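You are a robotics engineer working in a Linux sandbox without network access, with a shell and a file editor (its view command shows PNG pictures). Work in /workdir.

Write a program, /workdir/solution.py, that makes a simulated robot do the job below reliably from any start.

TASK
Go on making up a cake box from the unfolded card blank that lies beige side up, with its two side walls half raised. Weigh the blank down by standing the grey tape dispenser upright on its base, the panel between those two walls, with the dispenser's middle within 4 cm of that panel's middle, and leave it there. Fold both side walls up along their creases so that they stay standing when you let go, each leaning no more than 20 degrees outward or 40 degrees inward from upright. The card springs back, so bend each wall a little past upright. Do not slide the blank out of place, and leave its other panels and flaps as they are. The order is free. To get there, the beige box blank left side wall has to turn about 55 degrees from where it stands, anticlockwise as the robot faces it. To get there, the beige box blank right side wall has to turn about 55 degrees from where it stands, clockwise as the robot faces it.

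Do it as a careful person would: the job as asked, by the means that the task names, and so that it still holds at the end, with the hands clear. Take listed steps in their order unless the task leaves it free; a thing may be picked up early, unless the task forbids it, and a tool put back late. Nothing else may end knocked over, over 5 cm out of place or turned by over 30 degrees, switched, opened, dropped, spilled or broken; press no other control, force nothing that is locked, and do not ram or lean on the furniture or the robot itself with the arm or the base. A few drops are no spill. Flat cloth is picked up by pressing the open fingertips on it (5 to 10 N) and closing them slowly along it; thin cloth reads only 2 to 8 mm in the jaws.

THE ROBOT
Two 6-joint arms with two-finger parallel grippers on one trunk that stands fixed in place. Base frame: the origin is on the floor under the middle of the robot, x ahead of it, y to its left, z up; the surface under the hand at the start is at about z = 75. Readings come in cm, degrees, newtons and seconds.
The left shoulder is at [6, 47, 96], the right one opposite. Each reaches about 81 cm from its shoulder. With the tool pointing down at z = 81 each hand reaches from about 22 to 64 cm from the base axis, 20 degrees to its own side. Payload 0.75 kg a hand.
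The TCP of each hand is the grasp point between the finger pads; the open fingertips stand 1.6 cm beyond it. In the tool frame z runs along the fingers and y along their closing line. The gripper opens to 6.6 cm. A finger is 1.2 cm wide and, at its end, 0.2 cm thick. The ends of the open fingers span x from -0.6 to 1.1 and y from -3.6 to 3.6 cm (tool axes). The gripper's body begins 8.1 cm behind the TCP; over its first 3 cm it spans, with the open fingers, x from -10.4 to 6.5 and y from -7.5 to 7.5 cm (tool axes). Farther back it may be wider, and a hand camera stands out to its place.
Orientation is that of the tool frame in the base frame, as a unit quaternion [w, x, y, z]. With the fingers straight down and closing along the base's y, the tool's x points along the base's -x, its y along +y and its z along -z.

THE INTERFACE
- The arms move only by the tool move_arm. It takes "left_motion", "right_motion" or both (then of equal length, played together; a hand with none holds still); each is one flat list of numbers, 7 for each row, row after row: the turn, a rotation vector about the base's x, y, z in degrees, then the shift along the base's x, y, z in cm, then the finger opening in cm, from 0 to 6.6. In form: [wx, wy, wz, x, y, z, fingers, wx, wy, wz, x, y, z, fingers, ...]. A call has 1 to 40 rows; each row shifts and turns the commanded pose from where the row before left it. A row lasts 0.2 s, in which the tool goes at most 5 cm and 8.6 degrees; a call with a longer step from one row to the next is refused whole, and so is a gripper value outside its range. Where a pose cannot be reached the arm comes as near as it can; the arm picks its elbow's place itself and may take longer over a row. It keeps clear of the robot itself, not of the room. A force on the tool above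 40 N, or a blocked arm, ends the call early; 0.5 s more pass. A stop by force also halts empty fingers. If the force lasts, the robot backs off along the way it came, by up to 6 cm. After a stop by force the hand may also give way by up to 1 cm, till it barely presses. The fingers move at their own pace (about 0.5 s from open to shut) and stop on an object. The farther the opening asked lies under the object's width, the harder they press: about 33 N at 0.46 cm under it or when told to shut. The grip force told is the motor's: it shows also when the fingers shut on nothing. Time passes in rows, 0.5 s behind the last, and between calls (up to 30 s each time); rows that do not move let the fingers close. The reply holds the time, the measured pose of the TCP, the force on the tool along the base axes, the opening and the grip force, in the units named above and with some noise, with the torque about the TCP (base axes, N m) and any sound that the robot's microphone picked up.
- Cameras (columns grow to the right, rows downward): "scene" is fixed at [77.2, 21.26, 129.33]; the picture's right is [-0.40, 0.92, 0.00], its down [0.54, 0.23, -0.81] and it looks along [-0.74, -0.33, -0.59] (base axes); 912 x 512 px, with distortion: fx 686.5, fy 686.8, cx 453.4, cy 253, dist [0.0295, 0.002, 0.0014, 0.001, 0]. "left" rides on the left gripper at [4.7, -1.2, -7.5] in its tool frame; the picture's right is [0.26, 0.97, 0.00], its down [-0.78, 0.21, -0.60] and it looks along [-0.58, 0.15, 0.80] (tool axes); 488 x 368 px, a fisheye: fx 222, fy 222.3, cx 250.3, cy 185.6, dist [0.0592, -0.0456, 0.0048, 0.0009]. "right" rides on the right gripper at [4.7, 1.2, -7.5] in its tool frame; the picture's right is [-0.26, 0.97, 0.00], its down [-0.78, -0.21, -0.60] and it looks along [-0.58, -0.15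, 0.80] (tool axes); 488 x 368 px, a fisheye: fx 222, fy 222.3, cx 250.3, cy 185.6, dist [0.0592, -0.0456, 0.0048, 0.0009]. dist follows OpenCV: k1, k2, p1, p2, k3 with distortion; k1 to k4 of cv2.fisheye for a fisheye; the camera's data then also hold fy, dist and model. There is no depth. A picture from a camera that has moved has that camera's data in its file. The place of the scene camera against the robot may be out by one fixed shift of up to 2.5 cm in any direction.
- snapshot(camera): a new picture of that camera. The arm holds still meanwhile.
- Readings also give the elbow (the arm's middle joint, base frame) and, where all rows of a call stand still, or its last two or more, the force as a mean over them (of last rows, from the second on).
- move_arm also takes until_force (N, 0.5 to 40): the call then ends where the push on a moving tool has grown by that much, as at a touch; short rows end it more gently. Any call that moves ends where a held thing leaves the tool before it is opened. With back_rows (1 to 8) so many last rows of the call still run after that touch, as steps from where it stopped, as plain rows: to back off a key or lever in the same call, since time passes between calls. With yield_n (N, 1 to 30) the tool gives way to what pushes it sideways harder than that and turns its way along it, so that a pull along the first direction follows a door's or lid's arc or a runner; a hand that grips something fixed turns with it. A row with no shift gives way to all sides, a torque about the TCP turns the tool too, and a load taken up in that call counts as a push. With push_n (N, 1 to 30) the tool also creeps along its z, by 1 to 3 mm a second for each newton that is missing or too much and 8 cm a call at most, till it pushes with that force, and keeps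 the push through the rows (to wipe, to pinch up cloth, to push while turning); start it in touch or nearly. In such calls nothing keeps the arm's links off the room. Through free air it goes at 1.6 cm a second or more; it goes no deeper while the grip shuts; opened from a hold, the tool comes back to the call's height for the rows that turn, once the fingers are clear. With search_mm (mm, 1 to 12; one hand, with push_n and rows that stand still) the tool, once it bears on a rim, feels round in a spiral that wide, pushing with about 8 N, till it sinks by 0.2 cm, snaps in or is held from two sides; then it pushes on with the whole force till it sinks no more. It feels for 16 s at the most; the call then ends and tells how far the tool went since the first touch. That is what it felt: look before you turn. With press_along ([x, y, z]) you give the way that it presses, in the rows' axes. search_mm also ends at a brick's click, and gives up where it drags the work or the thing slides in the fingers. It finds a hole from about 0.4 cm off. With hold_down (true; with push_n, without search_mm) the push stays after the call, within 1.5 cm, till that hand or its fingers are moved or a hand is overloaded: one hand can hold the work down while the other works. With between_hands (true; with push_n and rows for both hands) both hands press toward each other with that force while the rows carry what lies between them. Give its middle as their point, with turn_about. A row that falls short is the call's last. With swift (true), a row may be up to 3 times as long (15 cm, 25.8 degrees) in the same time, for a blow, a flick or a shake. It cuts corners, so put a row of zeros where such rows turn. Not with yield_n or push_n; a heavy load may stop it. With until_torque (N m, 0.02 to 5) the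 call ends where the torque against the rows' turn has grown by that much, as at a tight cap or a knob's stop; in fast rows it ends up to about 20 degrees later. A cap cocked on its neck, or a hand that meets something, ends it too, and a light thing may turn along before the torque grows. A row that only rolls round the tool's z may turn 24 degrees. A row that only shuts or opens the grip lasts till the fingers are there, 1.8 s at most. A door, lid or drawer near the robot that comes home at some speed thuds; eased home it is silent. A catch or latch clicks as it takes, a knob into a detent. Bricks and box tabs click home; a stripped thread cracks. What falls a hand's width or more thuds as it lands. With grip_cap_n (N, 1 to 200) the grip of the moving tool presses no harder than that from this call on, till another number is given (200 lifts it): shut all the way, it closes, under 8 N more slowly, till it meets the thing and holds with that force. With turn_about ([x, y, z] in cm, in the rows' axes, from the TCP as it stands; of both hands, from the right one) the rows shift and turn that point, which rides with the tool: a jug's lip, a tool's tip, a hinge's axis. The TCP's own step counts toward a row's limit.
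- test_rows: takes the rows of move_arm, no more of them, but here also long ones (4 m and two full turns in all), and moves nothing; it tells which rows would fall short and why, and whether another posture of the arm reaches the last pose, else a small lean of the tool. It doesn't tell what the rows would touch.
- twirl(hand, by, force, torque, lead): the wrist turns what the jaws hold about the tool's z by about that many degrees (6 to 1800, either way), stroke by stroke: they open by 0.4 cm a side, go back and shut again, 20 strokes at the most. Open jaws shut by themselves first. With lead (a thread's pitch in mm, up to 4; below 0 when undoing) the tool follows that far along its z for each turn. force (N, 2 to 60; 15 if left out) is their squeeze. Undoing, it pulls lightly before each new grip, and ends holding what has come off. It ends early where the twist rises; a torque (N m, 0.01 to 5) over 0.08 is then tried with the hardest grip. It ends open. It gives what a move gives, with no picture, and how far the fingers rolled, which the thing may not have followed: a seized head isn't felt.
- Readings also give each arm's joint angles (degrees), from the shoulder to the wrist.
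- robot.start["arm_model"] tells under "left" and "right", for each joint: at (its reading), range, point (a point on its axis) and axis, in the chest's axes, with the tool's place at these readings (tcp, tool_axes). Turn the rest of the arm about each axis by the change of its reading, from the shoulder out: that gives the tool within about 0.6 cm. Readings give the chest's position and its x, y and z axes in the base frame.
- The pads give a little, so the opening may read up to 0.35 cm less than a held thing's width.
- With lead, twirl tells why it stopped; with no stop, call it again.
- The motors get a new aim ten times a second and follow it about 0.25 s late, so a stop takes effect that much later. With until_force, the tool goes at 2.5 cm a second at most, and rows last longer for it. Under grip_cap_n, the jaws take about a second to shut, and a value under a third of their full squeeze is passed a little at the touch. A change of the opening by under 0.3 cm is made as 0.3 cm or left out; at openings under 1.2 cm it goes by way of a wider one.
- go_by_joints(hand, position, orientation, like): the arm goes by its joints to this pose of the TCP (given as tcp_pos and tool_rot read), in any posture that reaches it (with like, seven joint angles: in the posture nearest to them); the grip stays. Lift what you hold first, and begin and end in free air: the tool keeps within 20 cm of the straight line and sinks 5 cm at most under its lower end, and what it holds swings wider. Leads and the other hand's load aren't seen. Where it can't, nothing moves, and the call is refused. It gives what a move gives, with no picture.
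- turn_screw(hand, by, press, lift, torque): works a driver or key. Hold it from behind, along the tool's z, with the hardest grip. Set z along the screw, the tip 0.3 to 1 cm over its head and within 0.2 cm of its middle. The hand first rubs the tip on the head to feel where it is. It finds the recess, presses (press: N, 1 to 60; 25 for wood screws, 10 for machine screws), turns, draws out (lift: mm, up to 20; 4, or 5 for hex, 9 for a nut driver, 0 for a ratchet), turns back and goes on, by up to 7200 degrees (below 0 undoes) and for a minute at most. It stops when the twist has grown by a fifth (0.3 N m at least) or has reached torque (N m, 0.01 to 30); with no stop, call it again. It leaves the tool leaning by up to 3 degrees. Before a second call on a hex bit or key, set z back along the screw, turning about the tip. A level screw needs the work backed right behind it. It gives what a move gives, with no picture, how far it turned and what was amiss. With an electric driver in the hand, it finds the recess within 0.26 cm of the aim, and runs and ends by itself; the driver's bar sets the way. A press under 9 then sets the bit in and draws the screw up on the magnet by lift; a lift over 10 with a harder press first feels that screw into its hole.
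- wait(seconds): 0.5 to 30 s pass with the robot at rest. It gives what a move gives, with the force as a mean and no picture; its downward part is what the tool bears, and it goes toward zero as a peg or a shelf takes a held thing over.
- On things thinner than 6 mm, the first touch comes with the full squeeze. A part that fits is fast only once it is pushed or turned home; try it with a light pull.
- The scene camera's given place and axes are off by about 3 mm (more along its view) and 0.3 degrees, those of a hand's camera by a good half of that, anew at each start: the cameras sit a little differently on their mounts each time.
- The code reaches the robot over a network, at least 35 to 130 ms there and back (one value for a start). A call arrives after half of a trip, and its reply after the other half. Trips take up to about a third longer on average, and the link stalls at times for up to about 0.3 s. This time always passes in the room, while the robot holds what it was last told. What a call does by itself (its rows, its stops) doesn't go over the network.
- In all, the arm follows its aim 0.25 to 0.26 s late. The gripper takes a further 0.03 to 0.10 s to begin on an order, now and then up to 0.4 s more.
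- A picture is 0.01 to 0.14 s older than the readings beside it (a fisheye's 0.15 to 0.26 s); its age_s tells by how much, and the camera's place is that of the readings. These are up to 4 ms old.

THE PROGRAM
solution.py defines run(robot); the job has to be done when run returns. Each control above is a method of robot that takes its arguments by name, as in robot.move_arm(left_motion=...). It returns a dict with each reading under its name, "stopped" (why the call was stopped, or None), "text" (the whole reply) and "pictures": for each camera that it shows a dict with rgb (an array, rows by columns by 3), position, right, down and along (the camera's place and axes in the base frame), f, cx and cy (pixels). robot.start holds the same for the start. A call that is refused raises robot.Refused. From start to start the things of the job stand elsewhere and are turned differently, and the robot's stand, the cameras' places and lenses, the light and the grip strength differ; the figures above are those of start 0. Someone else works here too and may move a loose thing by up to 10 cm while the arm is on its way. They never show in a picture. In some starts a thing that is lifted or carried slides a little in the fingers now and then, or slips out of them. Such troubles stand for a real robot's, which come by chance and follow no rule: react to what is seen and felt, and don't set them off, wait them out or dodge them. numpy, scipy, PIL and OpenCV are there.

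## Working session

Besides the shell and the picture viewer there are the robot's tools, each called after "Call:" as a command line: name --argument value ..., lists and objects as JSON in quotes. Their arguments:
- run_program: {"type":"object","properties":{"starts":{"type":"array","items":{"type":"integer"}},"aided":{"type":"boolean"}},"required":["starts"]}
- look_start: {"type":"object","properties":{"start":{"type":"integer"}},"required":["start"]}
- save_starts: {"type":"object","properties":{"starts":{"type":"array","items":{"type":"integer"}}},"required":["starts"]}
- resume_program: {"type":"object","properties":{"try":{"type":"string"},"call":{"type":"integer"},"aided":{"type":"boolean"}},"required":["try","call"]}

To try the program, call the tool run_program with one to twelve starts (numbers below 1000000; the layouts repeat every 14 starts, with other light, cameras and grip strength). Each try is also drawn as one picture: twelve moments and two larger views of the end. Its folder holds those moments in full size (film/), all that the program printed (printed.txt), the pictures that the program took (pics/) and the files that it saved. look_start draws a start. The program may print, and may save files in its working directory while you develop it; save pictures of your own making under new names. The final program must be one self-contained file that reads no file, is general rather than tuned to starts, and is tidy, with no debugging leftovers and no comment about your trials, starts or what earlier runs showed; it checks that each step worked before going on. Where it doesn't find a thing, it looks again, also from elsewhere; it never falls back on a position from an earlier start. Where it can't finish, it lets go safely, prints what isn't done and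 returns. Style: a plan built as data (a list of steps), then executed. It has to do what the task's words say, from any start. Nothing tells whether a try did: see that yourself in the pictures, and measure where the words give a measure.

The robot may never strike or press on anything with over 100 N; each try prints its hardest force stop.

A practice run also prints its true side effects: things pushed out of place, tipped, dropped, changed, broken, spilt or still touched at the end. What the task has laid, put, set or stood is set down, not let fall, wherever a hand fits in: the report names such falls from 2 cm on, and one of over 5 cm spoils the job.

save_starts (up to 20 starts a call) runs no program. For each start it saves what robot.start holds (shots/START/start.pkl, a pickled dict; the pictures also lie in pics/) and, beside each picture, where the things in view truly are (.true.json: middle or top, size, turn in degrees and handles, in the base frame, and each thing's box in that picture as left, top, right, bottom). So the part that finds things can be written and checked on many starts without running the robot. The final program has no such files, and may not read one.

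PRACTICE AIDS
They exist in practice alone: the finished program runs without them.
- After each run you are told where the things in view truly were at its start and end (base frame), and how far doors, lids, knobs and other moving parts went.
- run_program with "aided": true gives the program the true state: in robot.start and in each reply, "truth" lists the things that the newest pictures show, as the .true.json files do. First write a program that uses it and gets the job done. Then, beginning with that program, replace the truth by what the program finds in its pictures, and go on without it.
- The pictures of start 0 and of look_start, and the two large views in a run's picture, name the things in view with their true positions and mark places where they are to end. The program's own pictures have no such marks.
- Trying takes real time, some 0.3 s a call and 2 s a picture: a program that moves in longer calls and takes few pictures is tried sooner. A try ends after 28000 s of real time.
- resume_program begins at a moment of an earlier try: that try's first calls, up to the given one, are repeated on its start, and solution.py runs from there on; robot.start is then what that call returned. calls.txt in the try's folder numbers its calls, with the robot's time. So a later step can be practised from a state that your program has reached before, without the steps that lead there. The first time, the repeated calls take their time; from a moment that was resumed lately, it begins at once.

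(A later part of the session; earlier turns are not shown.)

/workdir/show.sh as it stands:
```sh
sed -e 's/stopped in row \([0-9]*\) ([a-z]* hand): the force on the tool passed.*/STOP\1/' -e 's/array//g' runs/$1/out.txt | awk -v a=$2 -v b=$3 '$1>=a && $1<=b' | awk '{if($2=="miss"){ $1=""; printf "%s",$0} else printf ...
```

Call:
run_program --starts '[55,48,51,46,49,52,54,43]'

```text
start 55: the program ran to its end; ended at 126 s after 61 calls; force stops 0; side effects: none; picture: runs/015_start55/film.png
truly, at the start (base frame, cm): tape dispenser middle [38.2, -19.5, 78.6], turned 121.0 degrees; beige box blank middle [42.7, 9.1, 75.0], turned 90.0 degrees; beige box blank left side wall middle [42.7, -0.2, 77.4], turned to 44.9 degrees (shut 90.0, open 0.0); beige box blank right side wall middle [42.7, 18.4, 77.4], turned to 44.9 degrees (shut 90.0, open 0.0); beige box blank right front hook flap middle [32.9, 19.5, 76.4], turned to 10.5 degrees (shut 90.0, open 0.0); beige box blank front wall middle [33.3, 9.1, 75.7], turned to 11.5 degrees (shut 90.0, open 0.0); beige box blank left front hook flap middle [32.8, -1.3, 76.2], turned to 6.5 degrees (shut 90.0, open 0.0); beige box blank right back hook flap middle [52.7, 19.5, 75.6], turned to 8.6 degrees (shut 90.0, open 0.0); beige box blank back wall middle [52.2, 9.1, 75.0], turned to -0.0 degrees (shut 90.0, open 0.0); beige box blank left back hook flap middle [52.7, -1.3, 75.4], turned to 5.6 degrees (shut 90.0, open 0.0); top green box blank tuck flap middle [54.8, 36.3, 75.8], turned to -0.1 degrees (shut 90.0, open 0.0); green box blank tuck flap middle [54.8, 36.3, 75.7], turned to -0.1 degrees (shut 90.0, open 0.0); order card middle [50.0, -35.0, 75.0], turned -88.0 degrees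; green box blank tuck flap middle [54.5, 36.9, 75.4], turned to 0.0 degrees (shut 90.0, open 0.0); green box blank tuck flap middle [54.6, 37.1, 75.3], turned to 0.0 degrees (shut 90.0, open 0.0); beige box blank right dust flap middle [61.5, 13.7, 75.7], turned to 163.6 degrees (shut 90.0, open 0.0)
truly, at the end (base frame, cm): tape dispenser middle [44.0, 8.1, 78.7], turned -165.0 degrees; beige box blank middle [43.0, 8.7, 75.0], turned 91.0 degrees; beige box blank left side wall middle [43.1, 2.1, 78.4], turned to 96.4 degrees (shut 90.0, open 0.0); beige box blank right side wall middle [42.9, 15.4, 78.4], turned to 94.4 degrees (shut 90.0, open 0.0); ink pad middle [49.9, -50.5, 75.7], turned -90.0 degrees; order card middle [50.0, -35.0, 75.0], turned -88.0 degrees; beige box blank right front hook flap middle [32.9, 19.0, 75.8], turned to 10.6 degrees (shut 90.0, open 0.0); green box blank tuck flap middle [54.5, 36.9, 75.4], turned to 0.0 degrees (shut 90.0, open 0.0); green box blank tuck flap middle [54.6, 37.1, 75.3], turned to 0.0 degrees (shut 90.0, open 0.0); top green box blank tuck flap middle [54.8, 36.3, 75.8], turned to -0.1 degrees (shut 90.0, open 0.0); green box blank tuck flap middle [54.8, 36.3, 75.7], turned to -0.1 degrees (shut 90.0, open 0.0); ink pad lid middle [57.1, -50.5, 75.2], turned to 180.0 degrees (shut 0.0, open 180.0); marker pen middle [53.0, -62.0, 75.9], turned -2.0 degrees; top green box blank lid middle [61.8, 36.4, 75.8], turned to 0.0 degrees (shut 90.0, open 0.0); beige box blank right back hook flap middle [52.9, 19.2, 75.6], turned to 8.7 degrees (shut 90.0, open 0.0); beige box blank front wall middle [33.6, 8.6, 75.1], turned to 1.5 degrees (shut 90.0, open 0.0)
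truly, parts that move: beige box blank left side wall turns from 90 (shut) to 0 (open) degrees: 44.9 at the start, 44.6 to 113.1 on the way, 96.4 at the end; beige box blank right side wall turns from 90 (shut) to 0 (open) degrees: 44.9 at the start, 44.7 to 111.1 on the way, 94.4 at the end; beige box blank right front hook flap turns from 90 (shut) to 0 (open) degrees: 10.5 at the start, 10.5 to 10.7 on the way, 10.6 at the end; beige box blank front wall turns from 90 (shut) to 0 (open) degrees: 11.5 at the start, 0.9 to 11.5 on the way, 1.5 at the end; beige box blank left front hook flap turns from 90 (shut) to 0 (open) degrees: 6.5 at the start, 6.5 to 6.7 on the way, 6.7 at the end; beige box blank right back hook flap turns from 90 (shut) to 0 (open) degrees: 8.6 at the start, 8.6 to 8.8 on the way, 8.7 at the end; beige box blank back wall turns from 90 (shut) to 0 (open) degrees: -0 at the start, -0 to -0 on the way, 0 at the end; beige box blank left back hook flap turns from 90 (shut) to 0 (open) degrees: 5.6 at the start, 5.6 to 5.7 on the way, 5.7 at the end
Done: the dispenser stands on the base and both side walls are up.

start 48: the program ran to its end; ended at 191 s after 99 calls; force stops 0; side effects: none; picture: runs/015_start48/film.png
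truly, at the start (base frame, cm): tape dispenser middle [42.4, -19.6, 78.6], turned -76.0 degrees; beige box blank middle [43.9, 16.6, 75.0], turned 90.0 degrees; beige box blank left side wall middle [43.9, 7.3, 77.4], turned to 44.9 degrees (shut 90.0, open 0.0); beige box blank right side wall middle [43.9, 25.9, 77.4], turned to 44.9 degrees (shut 90.0, open 0.0); beige box blank left front hook flap middle [34.0, 6.2, 76.2], turned to 6.5 degrees (shut 90.0, open 0.0); beige box blank right front hook flap middle [34.1, 27.0, 76.4], turned to 10.5 degrees (shut 90.0, open 0.0); beige box blank front wall middle [34.5, 16.6, 75.7], turned to 11.5 degrees (shut 90.0, open 0.0); beige box blank left back hook flap middle [53.9, 6.2, 75.4], turned to 5.6 degrees (shut 90.0, open 0.0); beige box blank right back hook flap middle [53.9, 27.0, 75.6], turned to 8.6 degrees (shut 90.0, open 0.0); beige box blank back wall middle [53.3, 16.6, 75.0], turned to -0.0 degrees (shut 90.0, open 0.0); top green box blank tuck flap middle [59.8, 41.3, 75.8], turned to -0.1 degrees (shut 90.0, open 0.0); green box blank tuck flap middle [59.5, 42.0, 75.4], turned to 0.0 degrees (shut 90.0, open 0.0); green box blank tuck flap middle [60.1, 42.6, 75.6], turned to -0.0 degrees (shut 90.0, open 0.0); green box blank tuck flap middle [60.2, 44.6, 75.2], turned to 0.0 degrees (shut 90.0, open 0.0); order card middle [55.0, -30.0, 75.0], turned -88.0 degrees; beige box blank right dust flap middle [62.7, 21.3, 75.7], turned to 163.6 degrees (shut 90.0, open 0.0)
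truly, at the end (base frame, cm): tape dispenser middle [45.9, 16.2, 78.7], turned 180.0 degrees; beige box blank middle [44.2, 16.4, 75.0], turned 90.0 degrees; beige box blank left side wall middle [44.2, 9.9, 78.4], turned to 96.8 degrees (shut 90.0, open 0.0); beige box blank right side wall middle [44.3, 23.1, 78.4], turned to 94.4 degrees (shut 90.0, open 0.0); beige box blank right front hook flap middle [34.4, 26.8, 76.4], turned to 10.6 degrees (shut 90.0, open 0.0); ink pad middle [54.9, -45.5, 75.7], turned -90.0 degrees; beige box blank front wall middle [34.9, 16.4, 75.7], turned to 11.3 degrees (shut 90.0, open 0.0); beige box blank right back hook flap middle [54.3, 26.8, 75.6], turned to 8.6 degrees (shut 90.0, open 0.0); green box blank tuck flap middle [59.5, 42.0, 75.4], turned to 0.0 degrees (shut 90.0, open 0.0); top green box blank tuck flap middle [59.8, 41.3, 75.8], turned to -0.1 degrees (shut 90.0, open 0.0); green box blank tuck flap middle [59.6, 42.1, 75.3], turned to 0.0 degrees (shut 90.0, open 0.0); green box blank tuck flap middle [59.8, 41.3, 75.7], turned to -0.1 degrees (shut 90.0, open 0.0); order card middle [55.0, -30.0, 75.0], turned -88.0 degrees; green box blank tuck flap middle [60.1, 42.6, 75.6], turned to -0.0 degrees (shut 90.0, open 0.0); green box blank tuck flap middle [60.2, 44.6, 75.2], turned to 0.0 degrees (shut 90.0, open 0.0); marker pen middle [58.0, -57.0, 75.9], turned -2.0 degrees
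truly, parts that move: beige box blank left side wall turns from 90 (shut) to 0 (open) degrees: 44.9 at the start, 44.7 to 112.8 on the way, 96.8 at the end; beige box blank right side wall turns from 90 (shut) to 0 (open) degrees: 44.9 at the start, 44.7 to 111.2 on the way, 94.4 at the end; beige box blank left front hook flap turns from 90 (shut) to 0 (open) degrees: 6.5 at the start, 6.5 to 6.8 on the way, 6.7 at the end; beige box blank right front hook flap turns from 90 (shut) to 0 (open) degrees: 10.5 at the start, 10.5 to 10.7 on the way, 10.6 at the end; beige box blank front wall turns from 90 (shut) to 0 (open) degrees: 11.5 at the start, 11.2 to 11.5 on the way, 11.3 at the end; beige box blank left back hook flap turns from 90 (shut) to 0 (open) degrees: 5.6 at the start, 5.6 to 5.7 on the way, 5.7 at the end; beige box blank right back hook flap turns from 90 (shut) to 0 (open) degrees: 8.6 at the start, 8.6 to 8.7 on the way, 8.6 at the end; beige box blank back wall turns from 90 (shut) to 0 (open) degrees: -0 at the start, -0 to -0 on the way, 0 at the end
Done: the dispenser stands on the base and both side walls are up.

start 51: the program ran to its end; ended at 290 s after 158 calls; force stops 0; side effects: none; picture: runs/015_start51/film.png
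truly, at the start (base frame, cm): tape dispenser middle [40.2, -9.2, 78.6], turned 120.0 degrees; beige box blank middle [41.7, 16.5, 75.0], turned 90.0 degrees; beige box blank left side wall middle [41.7, 7.2, 77.4], turned to 44.9 degrees (shut 90.0, open 0.0); beige box blank right side wall middle [41.7, 25.8, 77.4], turned to 44.9 degrees (shut 90.0, open 0.0); beige box blank left front hook flap middle [31.8, 6.1, 76.2], turned to 6.5 degrees (shut 90.0, open 0.0); top green box blank tuck flap middle [54.8, 36.3, 75.8], turned to -0.1 degrees (shut 90.0, open 0.0); green box blank tuck flap middle [54.5, 36.9, 75.4], turned to 0.0 degrees (shut 90.0, open 0.0); green box blank tuck flap middle [55.1, 37.6, 75.6], turned to -0.0 degrees (shut 90.0, open 0.0); green box blank tuck flap middle [55.2, 39.6, 75.2], turned to 0.0 degrees (shut 90.0, open 0.0); beige box blank right back hook flap middle [51.7, 26.9, 75.6], turned to 8.6 degrees (shut 90.0, open 0.0); top green box blank lid middle [61.8, 36.4, 75.8], turned to 0.0 degrees (shut 90.0, open 0.0); green box blank lid middle [62.1, 37.5, 75.6], turned to 0.0 degrees (shut 90.0, open 0.0); top green box blank left dust flap middle [62.0, 27.5, 75.8], turned to 0.0 degrees (shut 90.0, open 0.0); green box blank left dust flap middle [62.0, 27.5, 75.7], turned to 0.0 degrees (shut 90.0, open 0.0); top green box blank right dust flap middle [61.7, 45.3, 75.8], turned to -0.0 degrees (shut 90.0, open 0.0); green box blank right dust flap middle [61.3, 46.0, 75.4], turned to -0.0 degrees (shut 90.0, open 0.0)
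truly, at the end (base frame, cm): tape dispenser middle [43.7, 15.9, 78.7], turned -180.0 degrees; beige box blank middle [41.9, 16.3, 75.0], turned 91.0 degrees; beige box blank left side wall middle [42.0, 9.7, 78.4], turned to 96.4 degrees (shut 90.0, open 0.0); beige box blank right side wall middle [41.9, 23.0, 78.4], turned to 93.1 degrees (shut 90.0, open 0.0); beige box blank right front hook flap middle [32.0, 26.5, 76.4], turned to 10.6 degrees (shut 90.0, open 0.0); ink pad middle [49.9, -50.5, 75.7], turned -90.0 degrees; order card middle [50.0, -35.0, 75.0], turned -88.0 degrees; green box blank tuck flap middle [54.5, 36.9, 75.4], turned to 0.0 degrees (shut 90.0, open 0.0); green box blank tuck flap middle [54.6, 37.2, 75.4], turned to 0.0 degrees (shut 90.0, open 0.0); green box blank tuck flap middle [54.6, 37.1, 75.3], turned to 0.0 degrees (shut 90.0, open 0.0); top green box blank tuck flap middle [54.8, 36.3, 75.8], turned to 0.0 degrees (shut 90.0, open 0.0); green box blank tuck flap middle [55.1, 37.6, 75.6], turned to 0.0 degrees (shut 90.0, open 0.0); green box blank tuck flap middle [54.8, 36.3, 75.7], turned to 0.0 degrees (shut 90.0, open 0.0); green box blank tuck flap middle [55.2, 39.6, 75.2], turned to 0.0 degrees (shut 90.0, open 0.0); beige box blank front wall middle [32.6, 16.2, 75.7], turned to 11.2 degrees (shut 90.0, open 0.0); green box blank tuck flap middle [55.2, 39.5, 75.0], turned to -0.0 degrees (shut 90.0, open 0.0)
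truly, parts that move: beige box blank left side wall turns from 90 (shut) to 0 (open) degrees: 44.9 at the start, 44.8 to 112.9 on the way, 96.4 at the end; beige box blank right side wall turns from 90 (shut) to 0 (open) degrees: 44.9 at the start, 44.7 to 109.2 on the way, 93.1 at the end; beige box blank left front hook flap turns from 90 (shut) to 0 (open) degrees: 6.5 at the start, 6.5 to 6.7 on the way, 6.7 at the end; top green box blank tuck flap turns from 90 (shut) to 0 (open) degrees: -0.1 at the start, -0.1 to -0 on the way, 0 at the end; green box blank tuck flap turns from 90 (shut) to 0 (open) degrees: 0 at the start, 0 to 0 on the way, 0 at the end; green box blank tuck flap turns from 90 (shut) to 0 (open) degrees: -0 at the start, -0 to -0 on the way, 0 at the end; green box blank tuck flap turns from 90 (shut) to 0 (open) degrees: 0 at the start, 0 to 0 on the way, 0 at the end; beige box blank right back hook flap turns from 90 (shut) to 0 (open) degrees: 8.6 at the start, 8.6 to 8.7 on the way, 8.6 at the end
stand the dispenser on the base: the right arm was stopped in row 8 (right hand): the held thing left the tool; the commanded pose is now the measured one
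stand the dispenser on the base: the dispenser is not where it was seen
Done: the dispenser stands on the base and both side walls are up.

start 46: the program ran to its end; ended at 140 s after 63 calls; force stops 0; side effects: none; picture: runs/015_start46/film.png
truly, at the start (base frame, cm): tape dispenser middle [43.6, -19.1, 78.6], turned -55.0 degrees; beige box blank middle [46.8, 5.1, 75.0], turned 90.0 degrees; beige box blank left side wall middle [46.8, -4.2, 77.4], turned to 44.9 degrees (shut 90.0, open 0.0); beige box blank right side wall middle [46.8, 14.4, 77.4], turned to 44.9 degrees (shut 90.0, open 0.0); beige box blank right front hook flap middle [37.0, 15.5, 76.4], turned to 10.5 degrees (shut 90.0, open 0.0); beige box blank left front hook flap middle [36.9, -5.3, 76.2], turned to 6.5 degrees (shut 90.0, open 0.0); beige box blank front wall middle [37.4, 5.1, 75.7], turned to 11.5 degrees (shut 90.0, open 0.0); beige box blank left back hook flap middle [56.8, -5.3, 75.4], turned to 5.6 degrees (shut 90.0, open 0.0); order card middle [55.0, -35.0, 75.0], turned -88.0 degrees; beige box blank right back hook flap middle [56.8, 15.5, 75.6], turned to 8.6 degrees (shut 90.0, open 0.0); beige box blank back wall middle [56.2, 5.1, 75.0], turned to -0.0 degrees (shut 90.0, open 0.0); top green box blank tuck flap middle [59.8, 36.3, 75.8], turned to -0.1 degrees (shut 90.0, open 0.0); rubber stamp middle [70.0, -32.0, 78.9], turned -90.0 degrees; green box blank tuck flap middle [59.5, 37.0, 75.4], turned to 0.0 degrees (shut 90.0, open 0.0); beige box blank right dust flap middle [65.6, 9.8, 75.7], turned to 163.6 degrees (shut 90.0, open 0.0); top green box blank left dust flap middle [67.0, 27.5, 75.8], turned to 0.0 degrees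 (shut 90.0, open 0.0)
truly, at the end (base frame, cm): tape dispenser middle [48.3, 4.4, 78.7], turned -167.0 degrees; beige box blank middle [47.1, 5.0, 75.0], turned 90.0 degrees; beige box blank left side wall middle [47.1, -1.5, 78.4], turned to 96.2 degrees (shut 90.0, open 0.0); beige box blank right side wall middle [47.0, 11.8, 78.4], turned to 93.0 degrees (shut 90.0, open 0.0); beige box blank right front hook flap middle [37.0, 15.3, 75.9], turned to 10.7 degrees (shut 90.0, open 0.0); beige box blank front wall middle [37.7, 5.0, 75.3], turned to 3.9 degrees (shut 90.0, open 0.0); beige box blank right back hook flap middle [57.0, 15.5, 75.6], turned to 8.7 degrees (shut 90.0, open 0.0); beige box blank back wall middle [56.5, 5.1, 75.0], turned to 0.0 degrees (shut 90.0, open 0.0); beige box blank left front hook flap middle [37.2, -5.5, 75.7], turned to 6.7 degrees (shut 90.0, open 0.0); beige box blank left back hook flap middle [57.2, -5.3, 75.4], turned to 5.7 degrees (shut 90.0, open 0.0); beige box blank right dust flap middle [65.8, 9.8, 75.7], turned to 163.3 degrees (shut 90.0, open 0.0); beige box blank lid middle [65.9, 5.2, 75.0], turned to 0.0 degrees (shut 90.0, open 0.0); beige box blank left dust flap middle [65.9, 0.5, 75.7], turned to 163.3 degrees (shut 90.0, open 0.0); ink pad middle [54.9, -50.5, 75.7], turned -90.0 degrees; order card middle [55.0, -35.0, 75.0], turned -88.0 degrees; top green box blank left dust flap middle [67.0, 27.5, 75.8], turned to 0.0 degrees (shut 90.0, open 0.0)
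truly, parts that move: beige box blank left side wall turns from 90 (shut) to 0 (open) degrees: 44.9 at the start, 44.5 to 113 on the way, 96.2 at the end; beige box blank right side wall turns from 90 (shut) to 0 (open) degrees: 44.9 at the start, 44.7 to 109.8 on the way, 93 at the end; beige box blank right front hook flap turns from 90 (shut) to 0 (open) degrees: 10.5 at the start, 10.5 to 10.7 on the way, 10.7 at the end; beige box blank left front hook flap turns from 90 (shut) to 0 (open) degrees: 6.5 at the start, 6.5 to 6.7 on the way, 6.7 at the end; beige box blank front wall turns from 90 (shut) to 0 (open) degrees: 11.5 at the start, 3.6 to 11.5 on the way, 3.9 at the end; beige box blank left back hook flap turns from 90 (shut) to 0 (open) degrees: 5.6 at the start, 5.6 to 5.7 on the way, 5.7 at the end; beige box blank right back hook flap turns from 90 (shut) to 0 (open) degrees: 8.6 at the start, 8.6 to 8.7 on the way, 8.7 at the end; beige box blank back wall turns from 90 (shut) to 0 (open) degrees: -0 at the start, -0 to -0 on the way, 0 at the end
Done: the dispenser stands on the base and both side walls are up.

start 49: the program ran to its end; ended at 123 s after 61 calls; force stops 0; side effects: none; picture: runs/015_start49/film.png
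truly, at the start (base frame, cm): tape dispenser middle [37.4, -28.2, 78.6], turned -96.0 degrees; beige box blank middle [40.4, 3.7, 75.0], turned 90.0 degrees; beige box blank left side wall middle [40.4, -5.6, 77.4], turned to 44.9 degrees (shut 90.0, open 0.0); beige box blank right side wall middle [40.4, 13.0, 77.4], turned to 44.9 degrees (shut 90.0, open 0.0); beige box blank left front hook flap middle [30.5, -6.7, 76.2], turned to 6.5 degrees (shut 90.0, open 0.0); beige box blank right front hook flap middle [30.6, 14.1, 76.4], turned to 10.5 degrees (shut 90.0, open 0.0); beige box blank left back hook flap middle [50.4, -6.7, 75.4], turned to 5.6 degrees (shut 90.0, open 0.0); beige box blank right back hook flap middle [50.4, 14.1, 75.6], turned to 8.6 degrees (shut 90.0, open 0.0); beige box blank front wall middle [31.0, 3.7, 75.7], turned to 11.5 degrees (shut 90.0, open 0.0); beige box blank back wall middle [49.8, 3.7, 75.0], turned to -0.0 degrees (shut 90.0, open 0.0); order card middle [50.0, -35.0, 75.0], turned -88.0 degrees; beige box blank left dust flap middle [59.2, -1.0, 75.7], turned to 163.6 degrees (shut 90.0, open 0.0); beige box blank right dust flap middle [59.2, 8.3, 75.7], turned to 163.6 degrees (shut 90.0, open 0.0); top green box blank tuck flap middle [54.8, 36.3, 75.8], turned to -0.1 degrees (shut 90.0, open 0.0); beige box blank lid middle [59.2, 3.7, 75.0], turned to 0.0 degrees (shut 90.0, open 0.0); green box blank tuck flap middle [54.5, 36.9, 75.4], turned to 0.0 degrees (shut 90.0, open 0.0)
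truly, at the end (base frame, cm): tape dispenser middle [42.5, 2.6, 78.7], turned -169.0 degrees; beige box blank middle [40.7, 4.3, 75.0], turned 90.0 degrees; beige box blank left side wall middle [40.7, -2.9, 78.4], turned to 85.8 degrees (shut 90.0, open 0.0); beige box blank right side wall middle [40.6, 11.0, 78.4], turned to 93.2 degrees (shut 90.0, open 0.0); ink pad middle [49.9, -50.5, 75.7], turned -90.0 degrees; order card middle [50.0, -35.0, 75.0], turned -88.0 degrees; green box blank tuck flap middle [54.5, 36.9, 75.4], turned to 0.0 degrees (shut 90.0, open 0.0); green box blank tuck flap middle [54.6, 37.1, 75.3], turned to 0.0 degrees (shut 90.0, open 0.0); top green box blank tuck flap middle [54.8, 36.3, 75.8], turned to -0.1 degrees (shut 90.0, open 0.0); green box blank tuck flap middle [54.8, 36.3, 75.7], turned to -0.1 degrees (shut 90.0, open 0.0); beige box blank right front hook flap middle [30.8, 14.7, 76.4], turned to 10.6 degrees (shut 90.0, open 0.0); ink pad lid middle [57.1, -50.5, 75.2], turned to 180.0 degrees (shut 0.0, open 180.0); marker pen middle [53.0, -62.0, 75.9], turned -2.0 degrees; top green box blank lid middle [61.8, 36.4, 75.8], turned to 0.0 degrees (shut 90.0, open 0.0); beige box blank left front hook flap middle [30.8, -6.2, 76.2], turned to 6.7 degrees (shut 90.0, open 0.0); round sticker middle [64.6, -43.5, 75.1], turned -90.0 degrees
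truly, parts that move: beige box blank left side wall turns from 90 (shut) to 0 (open) degrees: 44.9 at the start, 44.5 to 102.4 on the way, 85.8 at the end; beige box blank right side wall turns from 90 (shut) to 0 (open) degrees: 44.9 at the start, 44.6 to 109.8 on the way, 93.2 at the end; beige box blank left front hook flap turns from 90 (shut) to 0 (open) degrees: 6.5 at the start, 6.5 to 6.7 on the way, 6.7 at the end; beige box blank right front hook flap turns from 90 (shut) to 0 (open) degrees: 10.5 at the start, 10.5 to 10.7 on the way, 10.6 at the end; beige box blank left back hook flap turns from 90 (shut) to 0 (open) degrees: 5.6 at the start, 5.6 to 5.7 on the way, 5.7 at the end; beige box blank right back hook flap turns from 90 (shut) to 0 (open) degrees: 8.6 at the start, 8.6 to 8.7 on the way, 8.7 at the end; beige box blank front wall turns from 90 (shut) to 0 (open) degrees: 11.5 at the start, 11.2 to 11.5 on the way, 11.2 at the end; beige box blank back wall turns from 90 (shut) to 0 (open) degrees: -0 at the start, -0 to -0 on the way, 0 at the end
Done: the dispenser stands on the base and both side walls are up.

start 52: the program ran to its end; ended at 126 s after 64 calls; force stops 0; side effects: none; picture: runs/015_start52/film.png
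truly, at the start (base frame, cm): tape dispenser middle [36.2, -23.3, 78.6], turned -91.0 degrees; beige box blank middle [40.5, 1.4, 75.0], turned 90.0 degrees; beige box blank left side wall middle [40.5, -7.9, 77.4], turned to 44.9 degrees (shut 90.0, open 0.0); beige box blank right side wall middle [40.5, 10.7, 77.4], turned to 44.9 degrees (shut 90.0, open 0.0); beige box blank right front hook flap middle [30.7, 11.8, 76.4], turned to 10.5 degrees (shut 90.0, open 0.0); beige box blank left front hook flap middle [30.6, -9.0, 76.2], turned to 6.5 degrees (shut 90.0, open 0.0); beige box blank front wall middle [31.1, 1.4, 75.7], turned to 11.5 degrees (shut 90.0, open 0.0); beige box blank left back hook flap middle [50.5, -9.0, 75.4], turned to 5.6 degrees (shut 90.0, open 0.0); beige box blank right back hook flap middle [50.5, 11.8, 75.6], turned to 8.6 degrees (shut 90.0, open 0.0); beige box blank back wall middle [49.9, 1.4, 75.0], turned to -0.0 degrees (shut 90.0, open 0.0); order card middle [50.0, -40.0, 75.0], turned -88.0 degrees; beige box blank left dust flap middle [59.3, -3.3, 75.7], turned to 163.6 degrees (shut 90.0, open 0.0); desk fan vanes middle [74.3, -14.0, 101.5], turned to -0.0 degrees (shut 0.0, open 180.0); beige box blank right dust flap middle [59.3, 6.0, 75.7], turned to 163.6 degrees (shut 90.0, open 0.0); beige box blank lid middle [59.3, 1.4, 75.0], turned to 0.0 degrees (shut 90.0, open 0.0); top green box blank tuck flap middle [54.8, 31.3, 75.8], turned to -0.1 degrees (shut 90.0, open 0.0)
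truly, at the end (base frame, cm): tape dispenser middle [42.6, 1.0, 78.7], turned 6.0 degrees; beige box blank middle [40.7, 1.5, 75.0], turned 90.0 degrees; beige box blank left side wall middle [40.7, -5.3, 78.4], turned to 92.2 degrees (shut 90.0, open 0.0); beige box blank right side wall middle [40.6, 8.2, 78.4], turned to 93.9 degrees (shut 90.0, open 0.0); order card middle [50.0, -40.0, 75.0], turned -88.0 degrees; ink pad middle [49.9, -55.5, 75.7], turned -90.0 degrees; green box blank tuck flap middle [55.2, 34.6, 75.2], turned to 0.0 degrees (shut 90.0, open 0.0); green box blank tuck flap middle [54.5, 31.9, 75.4], turned to 0.0 degrees (shut 90.0, open 0.0); green box blank tuck flap middle [54.6, 32.1, 75.3], turned to 0.0 degrees (shut 90.0, open 0.0); green box blank tuck flap middle [55.1, 32.6, 75.6], turned to -0.0 degrees (shut 90.0, open 0.0); top green box blank tuck flap middle [54.8, 31.3, 75.8], turned to -0.1 degrees (shut 90.0, open 0.0); green box blank tuck flap middle [54.8, 31.3, 75.7], turned to -0.1 degrees (shut 90.0, open 0.0); beige box blank right front hook flap middle [30.8, 11.8, 76.4], turned to 10.6 degrees (shut 90.0, open 0.0); ink pad lid middle [57.1, -55.5, 75.2], turned to 180.0 degrees (shut 0.0, open 180.0); green box blank right dust flap middle [61.3, 41.0, 75.4], turned to -0.0 degrees (shut 90.0, open 0.0); top green box blank right dust flap middle [61.7, 40.3, 75.8], turned to -0.0 degrees (shut 90.0, open 0.0)
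truly, parts that move: beige box blank left side wall turns from 90 (shut) to 0 (open) degrees: 44.9 at the start, 44.4 to 109 on the way, 92.2 at the end; beige box blank right side wall turns from 90 (shut) to 0 (open) degrees: 44.9 at the start, 44.6 to 109.9 on the way, 93.9 at the end; beige box blank right front hook flap turns from 90 (shut) to 0 (open) degrees: 10.5 at the start, 10.5 to 10.6 on the way, 10.6 at the end; beige box blank left front hook flap turns from 90 (shut) to 0 (open) degrees: 6.5 at the start, 6.5 to 6.7 on the way, 6.7 at the end; beige box blank front wall turns from 90 (shut) to 0 (open) degrees: 11.5 at the start, 11.2 to 11.5 on the way, 11.2 at the end; beige box blank left back hook flap turns from 90 (shut) to 0 (open) degrees: 5.6 at the start, 5.6 to 5.7 on the way, 5.7 at the end; beige box blank right back hook flap turns from 90 (shut) to 0 (open) degrees: 8.6 at the start, 8.6 to 8.6 on the way, 8.6 at the end; beige box blank back wall turns from 90 (shut) to 0 (open) degrees: -0 at the start, -0 to -0 on the way, 0 at the end
Done: the dispenser stands on the base and both side walls are up.

start 54: the program ran to its end; ended at 124 s after 64 calls; force stops 0; side effects: none; picture: runs/015_start54/film.png
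truly, at the start (base frame, cm): tape dispenser middle [38.3, -25.1, 78.6], turned 63.0 degrees; beige box blank middle [41.5, 6.5, 75.0], turned 90.0 degrees; beige box blank left side wall middle [41.5, -2.8, 77.4], turned to 44.9 degrees (shut 90.0, open 0.0); beige box blank right side wall middle [41.5, 15.8, 77.4], turned to 44.9 degrees (shut 90.0, open 0.0); beige box blank left front hook flap middle [31.6, -3.9, 76.2], turned to 6.5 degrees (shut 90.0, open 0.0); top green box blank tuck flap middle [54.8, 31.3, 75.8], turned to -0.1 degrees (shut 90.0, open 0.0); green box blank tuck flap middle [54.5, 32.0, 75.4], turned to 0.0 degrees (shut 90.0, open 0.0); green box blank tuck flap middle [55.1, 32.6, 75.6], turned to -0.0 degrees (shut 90.0, open 0.0); beige box blank left back hook flap middle [51.5, -3.9, 75.4], turned to 5.6 degrees (shut 90.0, open 0.0); beige box blank right back hook flap middle [51.5, 16.9, 75.6], turned to 8.6 degrees (shut 90.0, open 0.0); green box blank tuck flap middle [55.2, 34.6, 75.2], turned to 0.0 degrees (shut 90.0, open 0.0); beige box blank right front hook flap middle [31.7, 16.9, 76.4], turned to 10.5 degrees (shut 90.0, open 0.0); top green box blank lid middle [61.8, 31.4, 75.8], turned to 0.0 degrees (shut 90.0, open 0.0); top green box blank left dust flap middle [62.0, 22.5, 75.8], turned to 0.0 degrees (shut 90.0, open 0.0); green box blank lid middle [62.1, 32.5, 75.6], turned to 0.0 degrees (shut 90.0, open 0.0); green box blank left dust flap middle [62.0, 22.5, 75.7], turned to 0.0 degrees (shut 90.0, open 0.0)
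truly, at the end (base frame, cm): tape dispenser middle [43.5, 5.7, 78.7], turned 13.0 degrees; beige box blank middle [41.7, 6.4, 75.0], turned 90.0 degrees; beige box blank left side wall middle [41.8, -0.5, 78.4], turned to 90.1 degrees (shut 90.0, open 0.0); beige box blank right side wall middle [41.7, 13.1, 78.4], turned to 94.5 degrees (shut 90.0, open 0.0); order card middle [50.0, -40.0, 75.0], turned -88.0 degrees; ink pad middle [49.9, -55.5, 75.7], turned -90.0 degrees; beige box blank right front hook flap middle [31.8, 16.8, 76.4], turned to 10.7 degrees (shut 90.0, open 0.0); green box blank tuck flap middle [55.2, 34.6, 75.2], turned to 0.0 degrees (shut 90.0, open 0.0); green box blank tuck flap middle [54.5, 32.0, 75.4], turned to 0.0 degrees (shut 90.0, open 0.0); green box blank tuck flap middle [54.6, 32.1, 75.3], turned to 0.0 degrees (shut 90.0, open 0.0); green box blank tuck flap middle [55.1, 32.6, 75.6], turned to -0.0 degrees (shut 90.0, open 0.0); top green box blank tuck flap middle [54.8, 31.3, 75.8], turned to -0.1 degrees (shut 90.0, open 0.0); green box blank tuck flap middle [54.8, 31.3, 75.7], turned to -0.1 degrees (shut 90.0, open 0.0); ink pad lid middle [57.1, -55.5, 75.2], turned to 180.0 degrees (shut 0.0, open 180.0); green box blank right dust flap middle [61.3, 41.1, 75.4], turned to -0.0 degrees (shut 90.0, open 0.0); top green box blank right dust flap middle [61.6, 40.3, 75.8], turned to -0.0 degrees (shut 90.0, open 0.0)
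truly, parts that move: beige box blank left side wall turns from 90 (shut) to 0 (open) degrees: 44.9 at the start, 44.5 to 107 on the way, 90.1 at the end; beige box blank right side wall turns from 90 (shut) to 0 (open) degrees: 44.9 at the start, 44.7 to 111.3 on the way, 94.5 at the end; beige box blank left front hook flap turns from 90 (shut) to 0 (open) degrees: 6.5 at the start, 6.5 to 6.9 on the way, 6.7 at the end; top green box blank tuck flap turns from 90 (shut) to 0 (open) degrees: -0.1 at the start, -0.1 to -0.1 on the way, -0.1 at the end; green box blank tuck flap turns from 90 (shut) to 0 (open) degrees: 0 at the start, 0 to 0 on the way, 0 at the end; green box blank tuck flap turns from 90 (shut) to 0 (open) degrees: -0 at the start, -0 to -0 on the way, -0 at the end; beige box blank left back hook flap turns from 90 (shut) to 0 (open) degrees: 5.6 at the start, 5.5 to 5.7 on the way, 5.7 at the end; beige box blank right back hook flap turns from 90 (shut) to 0 (open) degrees: 8.6 at the start, 8.6 to 8.7 on the way, 8.7 at the end
Done: the dispenser stands on the base and both side walls are up.

start 43: the program ran to its end; ended at 236 s after 122 calls; force stops 0; side effects: none; picture: runs/015_start43/film.png
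truly, at the start (base frame, cm): tape dispenser middle [35.1, -17.0, 78.6], turned -175.0 degrees; beige box blank middle [38.1, 18.1, 75.0], turned 90.0 degrees; beige box blank left side wall middle [38.1, 8.8, 77.4], turned to 44.9 degrees (shut 90.0, open 0.0); beige box blank right side wall middle [38.1, 27.4, 77.4], turned to 44.9 degrees (shut 90.0, open 0.0); beige box blank left front hook flap middle [28.2, 7.7, 76.2], turned to 6.5 degrees (shut 90.0, open 0.0); beige box blank right front hook flap middle [28.3, 28.5, 76.4], turned to 10.5 degrees (shut 90.0, open 0.0); beige box blank left back hook flap middle [48.1, 7.7, 75.4], turned to 5.6 degrees (shut 90.0, open 0.0); beige box blank right back hook flap middle [48.1, 28.5, 75.6], turned to 8.6 degrees (shut 90.0, open 0.0); beige box blank front wall middle [28.8, 18.1, 75.7], turned to 11.5 degrees (shut 90.0, open 0.0); beige box blank back wall middle [47.6, 18.1, 75.0], turned to -0.0 degrees (shut 90.0, open 0.0); top green box blank tuck flap middle [54.8, 41.3, 75.8], turned to -0.1 degrees (shut 90.0, open 0.0); green box blank tuck flap middle [54.5, 41.9, 75.4], turned to 0.0 degrees (shut 90.0, open 0.0); green box blank tuck flap middle [55.1, 42.6, 75.6], turned to -0.0 degrees (shut 90.0, open 0.0); green box blank tuck flap middle [55.2, 44.6, 75.2], turned to 0.0 degrees (shut 90.0, open 0.0); beige box blank left dust flap middle [56.9, 13.4, 75.7], turned to 163.6 degrees (shut 90.0, open 0.0); beige box blank right dust flap middle [56.9, 22.8, 75.7], turned to 163.6 degrees (shut 90.0, open 0.0)
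truly, at the end (base frame, cm): tape dispenser middle [40.2, 18.0, 78.7], turned -2.0 degrees; beige box blank middle [38.5, 18.1, 75.0], turned 88.0 degrees; beige box blank left side wall middle [38.3, 11.4, 78.4], turned to 93.4 degrees (shut 90.0, open 0.0); beige box blank right side wall middle [38.8, 24.7, 78.4], turned to 96.1 degrees (shut 90.0, open 0.0); beige box blank right front hook flap middle [29.1, 28.8, 76.4], turned to 10.7 degrees (shut 90.0, open 0.0); ink pad middle [49.9, -45.5, 75.7], turned -90.0 degrees; beige box blank right back hook flap middle [48.9, 28.2, 75.6], turned to 8.7 degrees (shut 90.0, open 0.0); green box blank tuck flap middle [54.5, 41.9, 75.4], turned to 0.0 degrees (shut 90.0, open 0.0); top green box blank tuck flap middle [54.8, 41.3, 75.8], turned to -0.1 degrees (shut 90.0, open 0.0); green box blank tuck flap middle [54.6, 42.2, 75.4], turned to 0.0 degrees (shut 90.0, open 0.0); green box blank tuck flap middle [54.6, 42.1, 75.3], turned to 0.0 degrees (shut 90.0, open 0.0); green box blank tuck flap middle [54.8, 41.3, 75.7], turned to -0.1 degrees (shut 90.0, open 0.0); green box blank tuck flap middle [55.1, 42.6, 75.6], turned to -0.0 degrees (shut 90.0, open 0.0); beige box blank front wall middle [29.2, 18.4, 75.7], turned to 11.3 degrees (shut 90.0, open 0.0); green box blank tuck flap middle [55.1, 42.6, 75.5], turned to -0.0 degrees (shut 90.0, open 0.0); green box blank tuck flap middle [55.2, 44.6, 75.2], turned to 0.0 degrees (shut 90.0, open 0.0)
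truly, parts that move: beige box blank left side wall turns from 90 (shut) to 0 (open) degrees: 44.9 at the start, 44.5 to 110.2 on the way, 93.4 at the end; beige box blank right side wall turns from 90 (shut) to 0 (open) degrees: 44.9 at the start, 44.6 to 112.8 on the way, 96.1 at the end; beige box blank left front hook flap turns from 90 (shut) to 0 (open) degrees: 6.5 at the start, -0.5 to 6.7 on the way, 6.7 at the end; beige box blank right front hook flap turns from 90 (shut) to 0 (open) degrees: 10.5 at the start, 10.5 to 10.7 on the way, 10.7 at the end; beige box blank left back hook flap turns from 90 (shut) to 0 (open) degrees: 5.6 at the start, 5.6 to 5.8 on the way, 5.7 at the end; beige box blank right back hook flap turns from 90 (shut) to 0 (open) degrees: 8.6 at the start, 8.5 to 8.7 on the way, 8.7 at the end; beige box blank front wall turns from 90 (shut) to 0 (open) degrees: 11.5 at the start, 1.7 to 11.5 on the way, 11.3 at the end; beige box blank back wall turns from 90 (shut) to 0 (open) degrees: -0 at the start, -2.6 to -0 on the way, 0 at the end
stand the dispenser on the base: the dispenser is not where it was seen
stand the dispenser on the base: the left arm was stopped in row 6 (left hand): the held thing left the tool; the commanded pose is now the measured one
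Done: the dispenser stands on the base and both side walls are up.
```

```bash
cd /workdir && sh show.sh 015_start43 8 102 | grep -v "cal (" | cut -c1-150
```

```text
9 pick_up right [180. 0.] -> [-10. -18. 0. -0. 0. 0.]
10 mv r 28.3 [35.28, -17.45, 87.13] F8 6.7 w 6.6 miss [-1.29 -0.38 -0.72 -0.05 0. 0.85] span 43.7
11 look r [ 1.65 -2.26 0.08 -0.18 0.33 0.1 ] [(26, 0.76), (20, 0.83), (2, 0.67), (68, 1.0)] rel [ 0.28 0.04 12.22] fr [12.58]
12 mv r 30.1 [35.47, -17.45, 84.02] F8 6.8 w 6.6 miss [-0.14 -0.14 0.06 -0.04 -0.1 -0.01] span 43.4
13 look r [ 1.48 -2.55 0.32 -0.17 0.41 0.06] [(15, 0.94), (13, 0.76), (0, 0.0), (66, 0.99)] rel [0.01 0.03 9.03] fr [12.86]
14 mv r 31.7 [35.48, -17.37, 82.15] F7 6.1 w 6.6 miss [-0.02 -0.14 0.01 -0. 0.02 0.07] span 43.2
15 look r [ 1.31 -1.01 0.25 -0.04 0.47 -0.07] [(11, 1.0), (3, 0.23), (0, 0.0), (64, 1.0)] rel [-0.13 -0.08 7.08] fr [12.73]
16 mv r 33.6 [35.36, -17.64, 79.48] F8 6.6 w 6.6 miss [ 0.07 -0.28 0.27 0.02 -0.23 -0.04] span 42.1
17 mv r 35.2 [35.33, -17.35, 77.73] F11 5.5 w 6.6 miss [ 0.19 -0.27 0.05 -0.01 0.06 0.01] span 42.1
18 mv r 36.8 [35.35, -17.36, 77.72] F19 5.6 w 5.78 
19 mv r 38.8 [34.97, -17.78, 79.03] F17 -16.9 w 5.78 miss [-1.22 1.34 -0. -0.37 -0.43 -1.14] span 42.4
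20 mv r 40.0 [35.37, -17.29, 80.2] F15 -14.7 w 5.78 miss [-0.13 -0.1 0.22 0.03 0.06 0.03] span 42.5
21 mv r 41.2 [35.37, -17.26, 81.4] F18 -17.6 w 5.78 miss [-0. -0.21 -0. -0. 0.04 -0.07] span 42.6
22 mv r 43.2 [34.6, -15.16, 82.0] F19 -3.6 w 5.78 miss [0.93 0.03 0.08 0.11 0.04 0.53] span 43.5
23 mv r 44.7 [33.67, -13.18, 81.39] F16 -3.0 w 5.78 miss [ 0.19 0.3 0.12 0.06 -0.07 -0.08] span 44.6
24 mv r 46.3 [32.73, -11.03, 81.42] F20 -4.0 w 5.78 miss [ 0.26 0.06 0.09 0. -0.02 -0.05] span 45.7
25 mv r 47.9 [31.89, -9.01, 81.39] F21 -3.6 w 5.78 miss [ 0.76 -0.2 -0.14 0.04 -0.09 -0.08] span 46.7
26 mv r 49.5 [30.98, -6.89, 81.34] F21 -4.4 w 5.78 miss [ 0.45 -0.49 -0.17 0.02 -0.07 -0.13] span 48.0
27 mv r 51.1 [30.06, -4.71, 81.42] F20 -2.6 w 5.78 miss [ 0.07 -0.45 -0.07 -0.02 0.02 -0.05] span 49.5
28 mv r 52.6 [29.09, -2.66, 81.25] F23 -3.4 w 5.78 miss [-0.14 -0.54 0.27 -0.11 -0.03 -0.22] span 50.8
29 mv r 54.4 [28.42, -0.51, 81.43] F26 -3.5 w 5.78 miss [-0.29 -0.72 -0.11 0.1 0.03 -0.04] span 52.5
30 hold [ 2.36 -1. -0.69 -0.15 0.35 -0.08] [27.99 -0.13 78.7 -0.91 0.14 0.75] tcp in disp [ 0.26 -0. 2.67] [ 0.01 -0. -1. ]
31 mv r 56.2 [28.67, -0.46, 80.7] F27 -3.8 w 5.78 miss [-0.04 -0.08 -0.49 -0.01 -0.04 -0.06] span 52.7
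32 hold [ 2.87 -0.94 -1.12 -0.18 0.32 -0.06] [28.21 -0.16 77.99 -0.67 -0.22 0.47] tcp in disp [0.28 0. 2.67] [ 0.01 0. -1. ]
33 mv r 58.2 [28.74, -0.4, 78.73] F20 -1.4 w 5.78 miss [ 0.11 -0.14 -0.11 0.01 -0.01 -0.01] span 52.8
34 mv r 59.0 [28.76, -0.39, 78.37] F22 -0.3 w 5.78 
35 mv r 59.7 [28.76, -0.35, 77.99] F21 -0.5 w 5.78 
36 mv r 60.5 [28.81, -0.27, 77.8] F13 -0.4 w 5.78 
37 mv r 61.3 [28.84, -0.23, 77.68] F15 1.5 w 5.78 
38 mv r 62.1 [28.86, -0.18, 77.66] F15 7.4 w 5.78 
38 touch [28.41 0.17 74.92 0.35 -0.27 0.68]
39 mv r 64.5 [28.88, -0.15, 77.65] F1 -0.4 w 6.6 
40 mv r 67.9 [28.86, -0.02, 80.77] F9 -8.4 w 6.6 miss [-0.46 0.35 0. -0.02 0.13 -0.38] span 53.3
41 mv r 70.1 [28.04, -1.77, 89.32] F25 -2.6 w 6.6 miss [ 0.46 -0.35 -0. 0.14 0.27 0.26] span 52.6
42 look r [ 1.6 -1.78 -0.79 -0.3 0.56 -0.22] [(86, 0.92), (0, 0.0), (7, 1.0), (70, 1.0)] rel [-0.91 -1.57 14.13] fr [10.29]
43 mv r 74.9 [28.35, -44.37, 98.35] F14 0.6 w 6.6 miss [ 2.04 1.05 -0.36 0.05 0.19 1.13] span 32.4
43 pick_up left [180. 12.] -> [ 1.5 0. 0. -0. 0. 0. ]
44 mv l 79.5 [28.63, 0.52, 85.85] F7 5.6 w 6.6 miss [ 1.69 -0.31 -0.22 -0.11 0.32 -1.06] span 50.3
46 mv l 81.7 [28.6, 0.75, 89.27] F9 -8.3 w 6.6 miss [-0.04 -0.2 0.19 0.14 -0.11 -0.05] span 50.8
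47 survey {'walls': ([45., 45.]), 'blank': ([38.19, 17.99, 0.14]), 'front': ([11.5]), 'dispenser': ([30.43, -4.8 , 75.01, -2.34, 0.02, -0.03])}
47 pick_up left [180. 27.] -> [1.5 0. 0. 0. 0. 0. ]
48 mv l 87.5 [30.5, -4.8, 86.55] F4 3.7 w 6.6 miss [ 0.22 -0.05 -0.12 -0.07 0.14 -0.37] span 53.4
49 look l [ 0.01 -4.21 -0.73 0.31 -0.64 0.69] [(44, 0.96), (15, 1.0), (2, 1.0), (42, 0.89)] rel [ 0.48 -0.77 12.23] fr [12.11]
50 mv l 89.3 [30.1, -3.89, 83.47] F21 1.8 w 6.6 miss [-0.24 0.05 0.21 0.11 0.13 0.08] span 53.5
51 look l [ 0.18 -4.22 -0.92 0.36 -0.67 0.61] [(76, 0.97), (10, 1.0), (0, 0.0), (46, 0.98)] rel [0.13 0.12 9.08] fr [11.79]
52 mv l 91.0 [30.01, -3.92, 81.51] F8 5.9 w 6.6 miss [ 0.14 0.17 -0.15 0.08 0.12 0.03] span 53.4
53 look l [ 0.1 -4.28 -1.05 0.32 -0.71 0.58] [(72, 0.97), (7, 1.0), (0, 0.0), (45, 0.96)] rel [0.01 0.03 7.1 ] fr [11.2]
54 mv l 93.1 [29.89, -3.95, 78.87] F6 4.3 w 6.6 miss [ 0.06 0.19 -0.47 -0.05 0.02 0.06] span 53.3
55 mv l 94.5 [29.99, -3.8, 76.92] F7 4.9 w 6.6 miss [ 0.25 -0.28 0.06 0.05 0.17 -0.09] span 53.2
56 mv l 96.0 [29.99, -3.83, 76.91] F13 6.1 w 5.78 
57 mv l 98.0 [28.64, 0.12, 77.01] F24 -9.8 w 5.78 miss [-0.07 0.04 -0.53 -0.15 -0.1 0.08] span 48.9
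58 mv l 99.6 [28.57, 1.02, 78.09] F16 -15.6 w 5.78 miss [ 1.74 1.16 1.16 -0.22 0.8 -1.34] span 48.9
59 mv l 101.0 [28.93, -0.21, 79.56] F15 -14.8 w 5.78 miss [-0.46 -0.42 -0.05 0.14 -0.43 0.13] span 49.3
60 mv l 102.8 [28.66, 0.26, 83.59] F17 -15.0 w 5.78 miss [ 0.2 0.26 -0.18 -0.16 0.04 -0.1 ] span 49.3
61 mv l 104.9 [31.8, 4.16, 85.32] F1 0.9 w 0.0 stopped in row 6 (left hand): the held thing left the tool; the commanded pose is now the measured one 
62 mv l 106.7 [31.76, 4.2, 85.31] F4 0.2 w 6.6 
63 mv l 108.2 [31.83, 4.11, 88.09] F8 -8.3 w 6.6 miss [ 0.55 0.1 0.16 0.07 -0.09 -0.33] span 47.2
65 mv l 122.0 [27.64, 44.48, 97.34] F12 0.6 w 6.6 miss [-1.84 0.88 0.14 -0.04 -0.23 0.92] span 31.7
66 mv r 126.0 [30.62, -5.24, 96.09] F25 -6.3 w 6.6 miss [-1.55 0.76 0.25 0.06 0.01 -1.13] span 53.7
67 survey {'walls': ([45., 45.]), 'blank': ([37.96, 18.48, -0.23]), 'front': ([0.]), 'dispenser': ([ 29.94, 3.02, 74.98, -10.83, 0.02, 0.02])}
68 mv r 132.9 [29.13, -45.01, 98.04] F14 1.3 w 6.6 miss [ 1.29 -0.41 -0.38 0.01 -0.07 0.88] span 32.3
68 pick_up left [180. 12.] -> [1.5 0. 0. 0. 0. 0. ]
69 mv l 137.7 [29.59, 4.08, 85.07] F7 5.9 w 6.6 miss [ 1.44 -0.5 -0.58 -0.03 0.35 -0.93] span 48.3
70 look l [ 1.72 -3.59 -1.35 0.09 -0.16 0. ] [(143, 0.93), (23, 0.96), (25, 1.0), (57, 0.83)] rel [-0.44 0.78 10.07] fr [0.88]
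71 mv l 139.6 [29.91, 3.32, 84.03] F6 5.7 w 6.6 miss [ 0.22 0.16 0.32 0.09 0.09 -0.05] span 48.0
72 look l [ 1.69 -3.5 -1.53 -0.02 -0.18 -0.09] [(110, 0.89), (17, 1.0), (11, 1.0), (49, 0.73)] rel [-0. 0.01 8.98] fr [1.24]
73 mv l 141.4 [29.88, 3.33, 82.17] F7 6.1 w 6.6 miss [-0.26 0.09 -0.17 0.03 0.05 0.01] span 47.6
74 look l [ 1.65 -3.34 -1.82 -0.12 -0.24 -0.08] [(98, 0.92), (15, 1.0), (3, 1.0), (56, 0.85)] rel [-0.22 -0.01 7.16] fr [1.03]
75 mv l 143.7 [30.03, 3.44, 79.39] F5 4.6 w 6.6 miss [ 0.19 -0.02 0.11 -0.07 0.16 -0.04] span 47.4
76 mv l 145.1 [30.14, 3.32, 77.63] F6 4.0 w 6.6 miss [-0.16 -0.22 -0.06 0.04 0.04 -0. ] span 47.3
77 mv l 146.7 [30.16, 3.36, 77.6] F6 6.1 w 5.78 
78 mv l 148.9 [29.95, 3.51, 79.12] F17 -15.9 w 5.78 miss [ 0.97 0.79 0.38 -0.21 0.16 -1.06] span 47.6
79 mv l 149.8 [30.17, 3.29, 80.12] F23 -13.8 w 5.78 miss [ 0.12 0.08 0.03 0.01 -0.06 -0.06] span 47.6
80 mv l 151.4 [30.24, 3.19, 84.41] F16 -16.3 w 5.78 miss [ 0.44 0.04 0.16 0.07 -0.11 -0.03] span 48.4
81 mv l 153.4 [33.25, 8.31, 84.65] F23 -11.1 w 5.78 miss [-0.48 0.1 -0.2 -0.07 -0.13 0.21] span 45.4
82 mv l 155.4 [36.44, 13.65, 84.67] F20 -10.4 w 5.78 miss [-0.28 0.27 -0.17 -0.03 0.07 0.23] span 43.3
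83 mv l 157.4 [39.53, 18.61, 84.52] F20 -11.7 w 5.78 miss [-0.23 -0.26 -0.18 -0.09 -0.11 0.08] span 42.0
84 hold [ 2.79 -2.63 -0.78 -0.07 -0.11 -0.08] [39.38 18.55 81.75 0.77 -0.44 0.9 ] tcp in disp [ 0.07 -0. 2.69] [ 0.2 0. -0.98]
85 mv l 160.3 [39.49, 18.62, 81.27] F4 1.0 w 5.78 miss [-0.75 -0.3 0.23 -0.11 0.04 0.49] span 41.1
86 hold [ 2.45 -2.12 -0.76 -0.09 -0.16 -0.09] [39.23 18.39 78.47 0.01 0.56 -1. ] tcp in disp [ 0.09 -0. 2.72] [ 0.2 0. -0.98]
87 mv l 162.7 [39.63, 18.74, 78.78] F2 -0.4 w 5.78 miss [ 0.11 0.04 -0.08 -0.01 0.1 -0.03] span 41.0
88 mv l 163.5 [39.61, 18.76, 78.46] F2 0.8 w 5.78 
89 mv l 164.2 [39.62, 18.73, 78.15] F3 0.0 w 5.78 
90 mv l 165.0 [39.66, 18.72, 77.83] F2 1.5 w 5.78 
91 mv l 165.8 [39.73, 18.66, 77.77] F8 7.5 w 5.78 
92 mv l 166.6 [39.81, 18.6, 77.75] F11 10.8 w 5.78 
92 touch [39.65 18.43 74.94 -0.6 -0.41 -0.32]
93 mv l 168.2 [39.77, 18.63, 77.49] F5 5.4 w 6.6 
94 mv l 171.3 [39.85, 18.43, 80.83] F10 -9.5 w 6.6 miss [ 0.09 0.11 0.24 0.08 -0.2 -0.16] span 41.4
95 mv l 173.1 [40.09, 18.21, 89.15] F8 -8.3 w 6.6 miss [-0. -0.11 -0. 0.24 -0.22 0.06] span 43.4
96 look l [ 3.19 -2.76 0.22 -0.21 0.1 -0.1 ] [(147, 0.99), (29, 1.0), (46, 0.98), (100, 0.9)] rel [-0.07 -0.13 14.1 ] fr [11.34]
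97 mv l 177.8 [28.36, 43.92, 97.79] F10 0.4 w 6.6 miss [-0.99 0.25 0.05 0.15 0.02 0.69] span 32.0
98 mv r 183.2 [39.0, 2.29, 88.36] F6 5.2 w 6.6 miss [-2.17 1.28 0.92 -0.02 -0.35 -1.3 ] span 51.9
99 look r [ 1.19 -0.91 0.19 -0.45 0.94 0.42] [(126, 0.95), (26, 1.0), (25, 1.0), (52, 0.91)] rel [ -1.09 -15.38 13.78] fr [13.35]
99 wall ('right',) 45.0
99 push_wall ('right', np.float64(45.0), 113.0)
100 mv r 185.6 [38.26, 1.02, 83.05] F7 5.4 w 6.6 miss [-0.17 0.12 0.15 -0.08 0. 0.31] span 49.3
101 look r [ 0.9 -0.69 0.14 -0.19 0.77 0.24] [(85, 0.94), (3, 1.0), (25, 0.96), (57, 0.9)] rel [ -1.94 -16.7 8.27] fr [12.46]
102 mv r 187.7 [37.86, 1.23, 78.3] F5 5.1 w 6.6 miss [ 0.03 0.21 -0.02 -0.23 -0.26 -0.21] span 49.0
```

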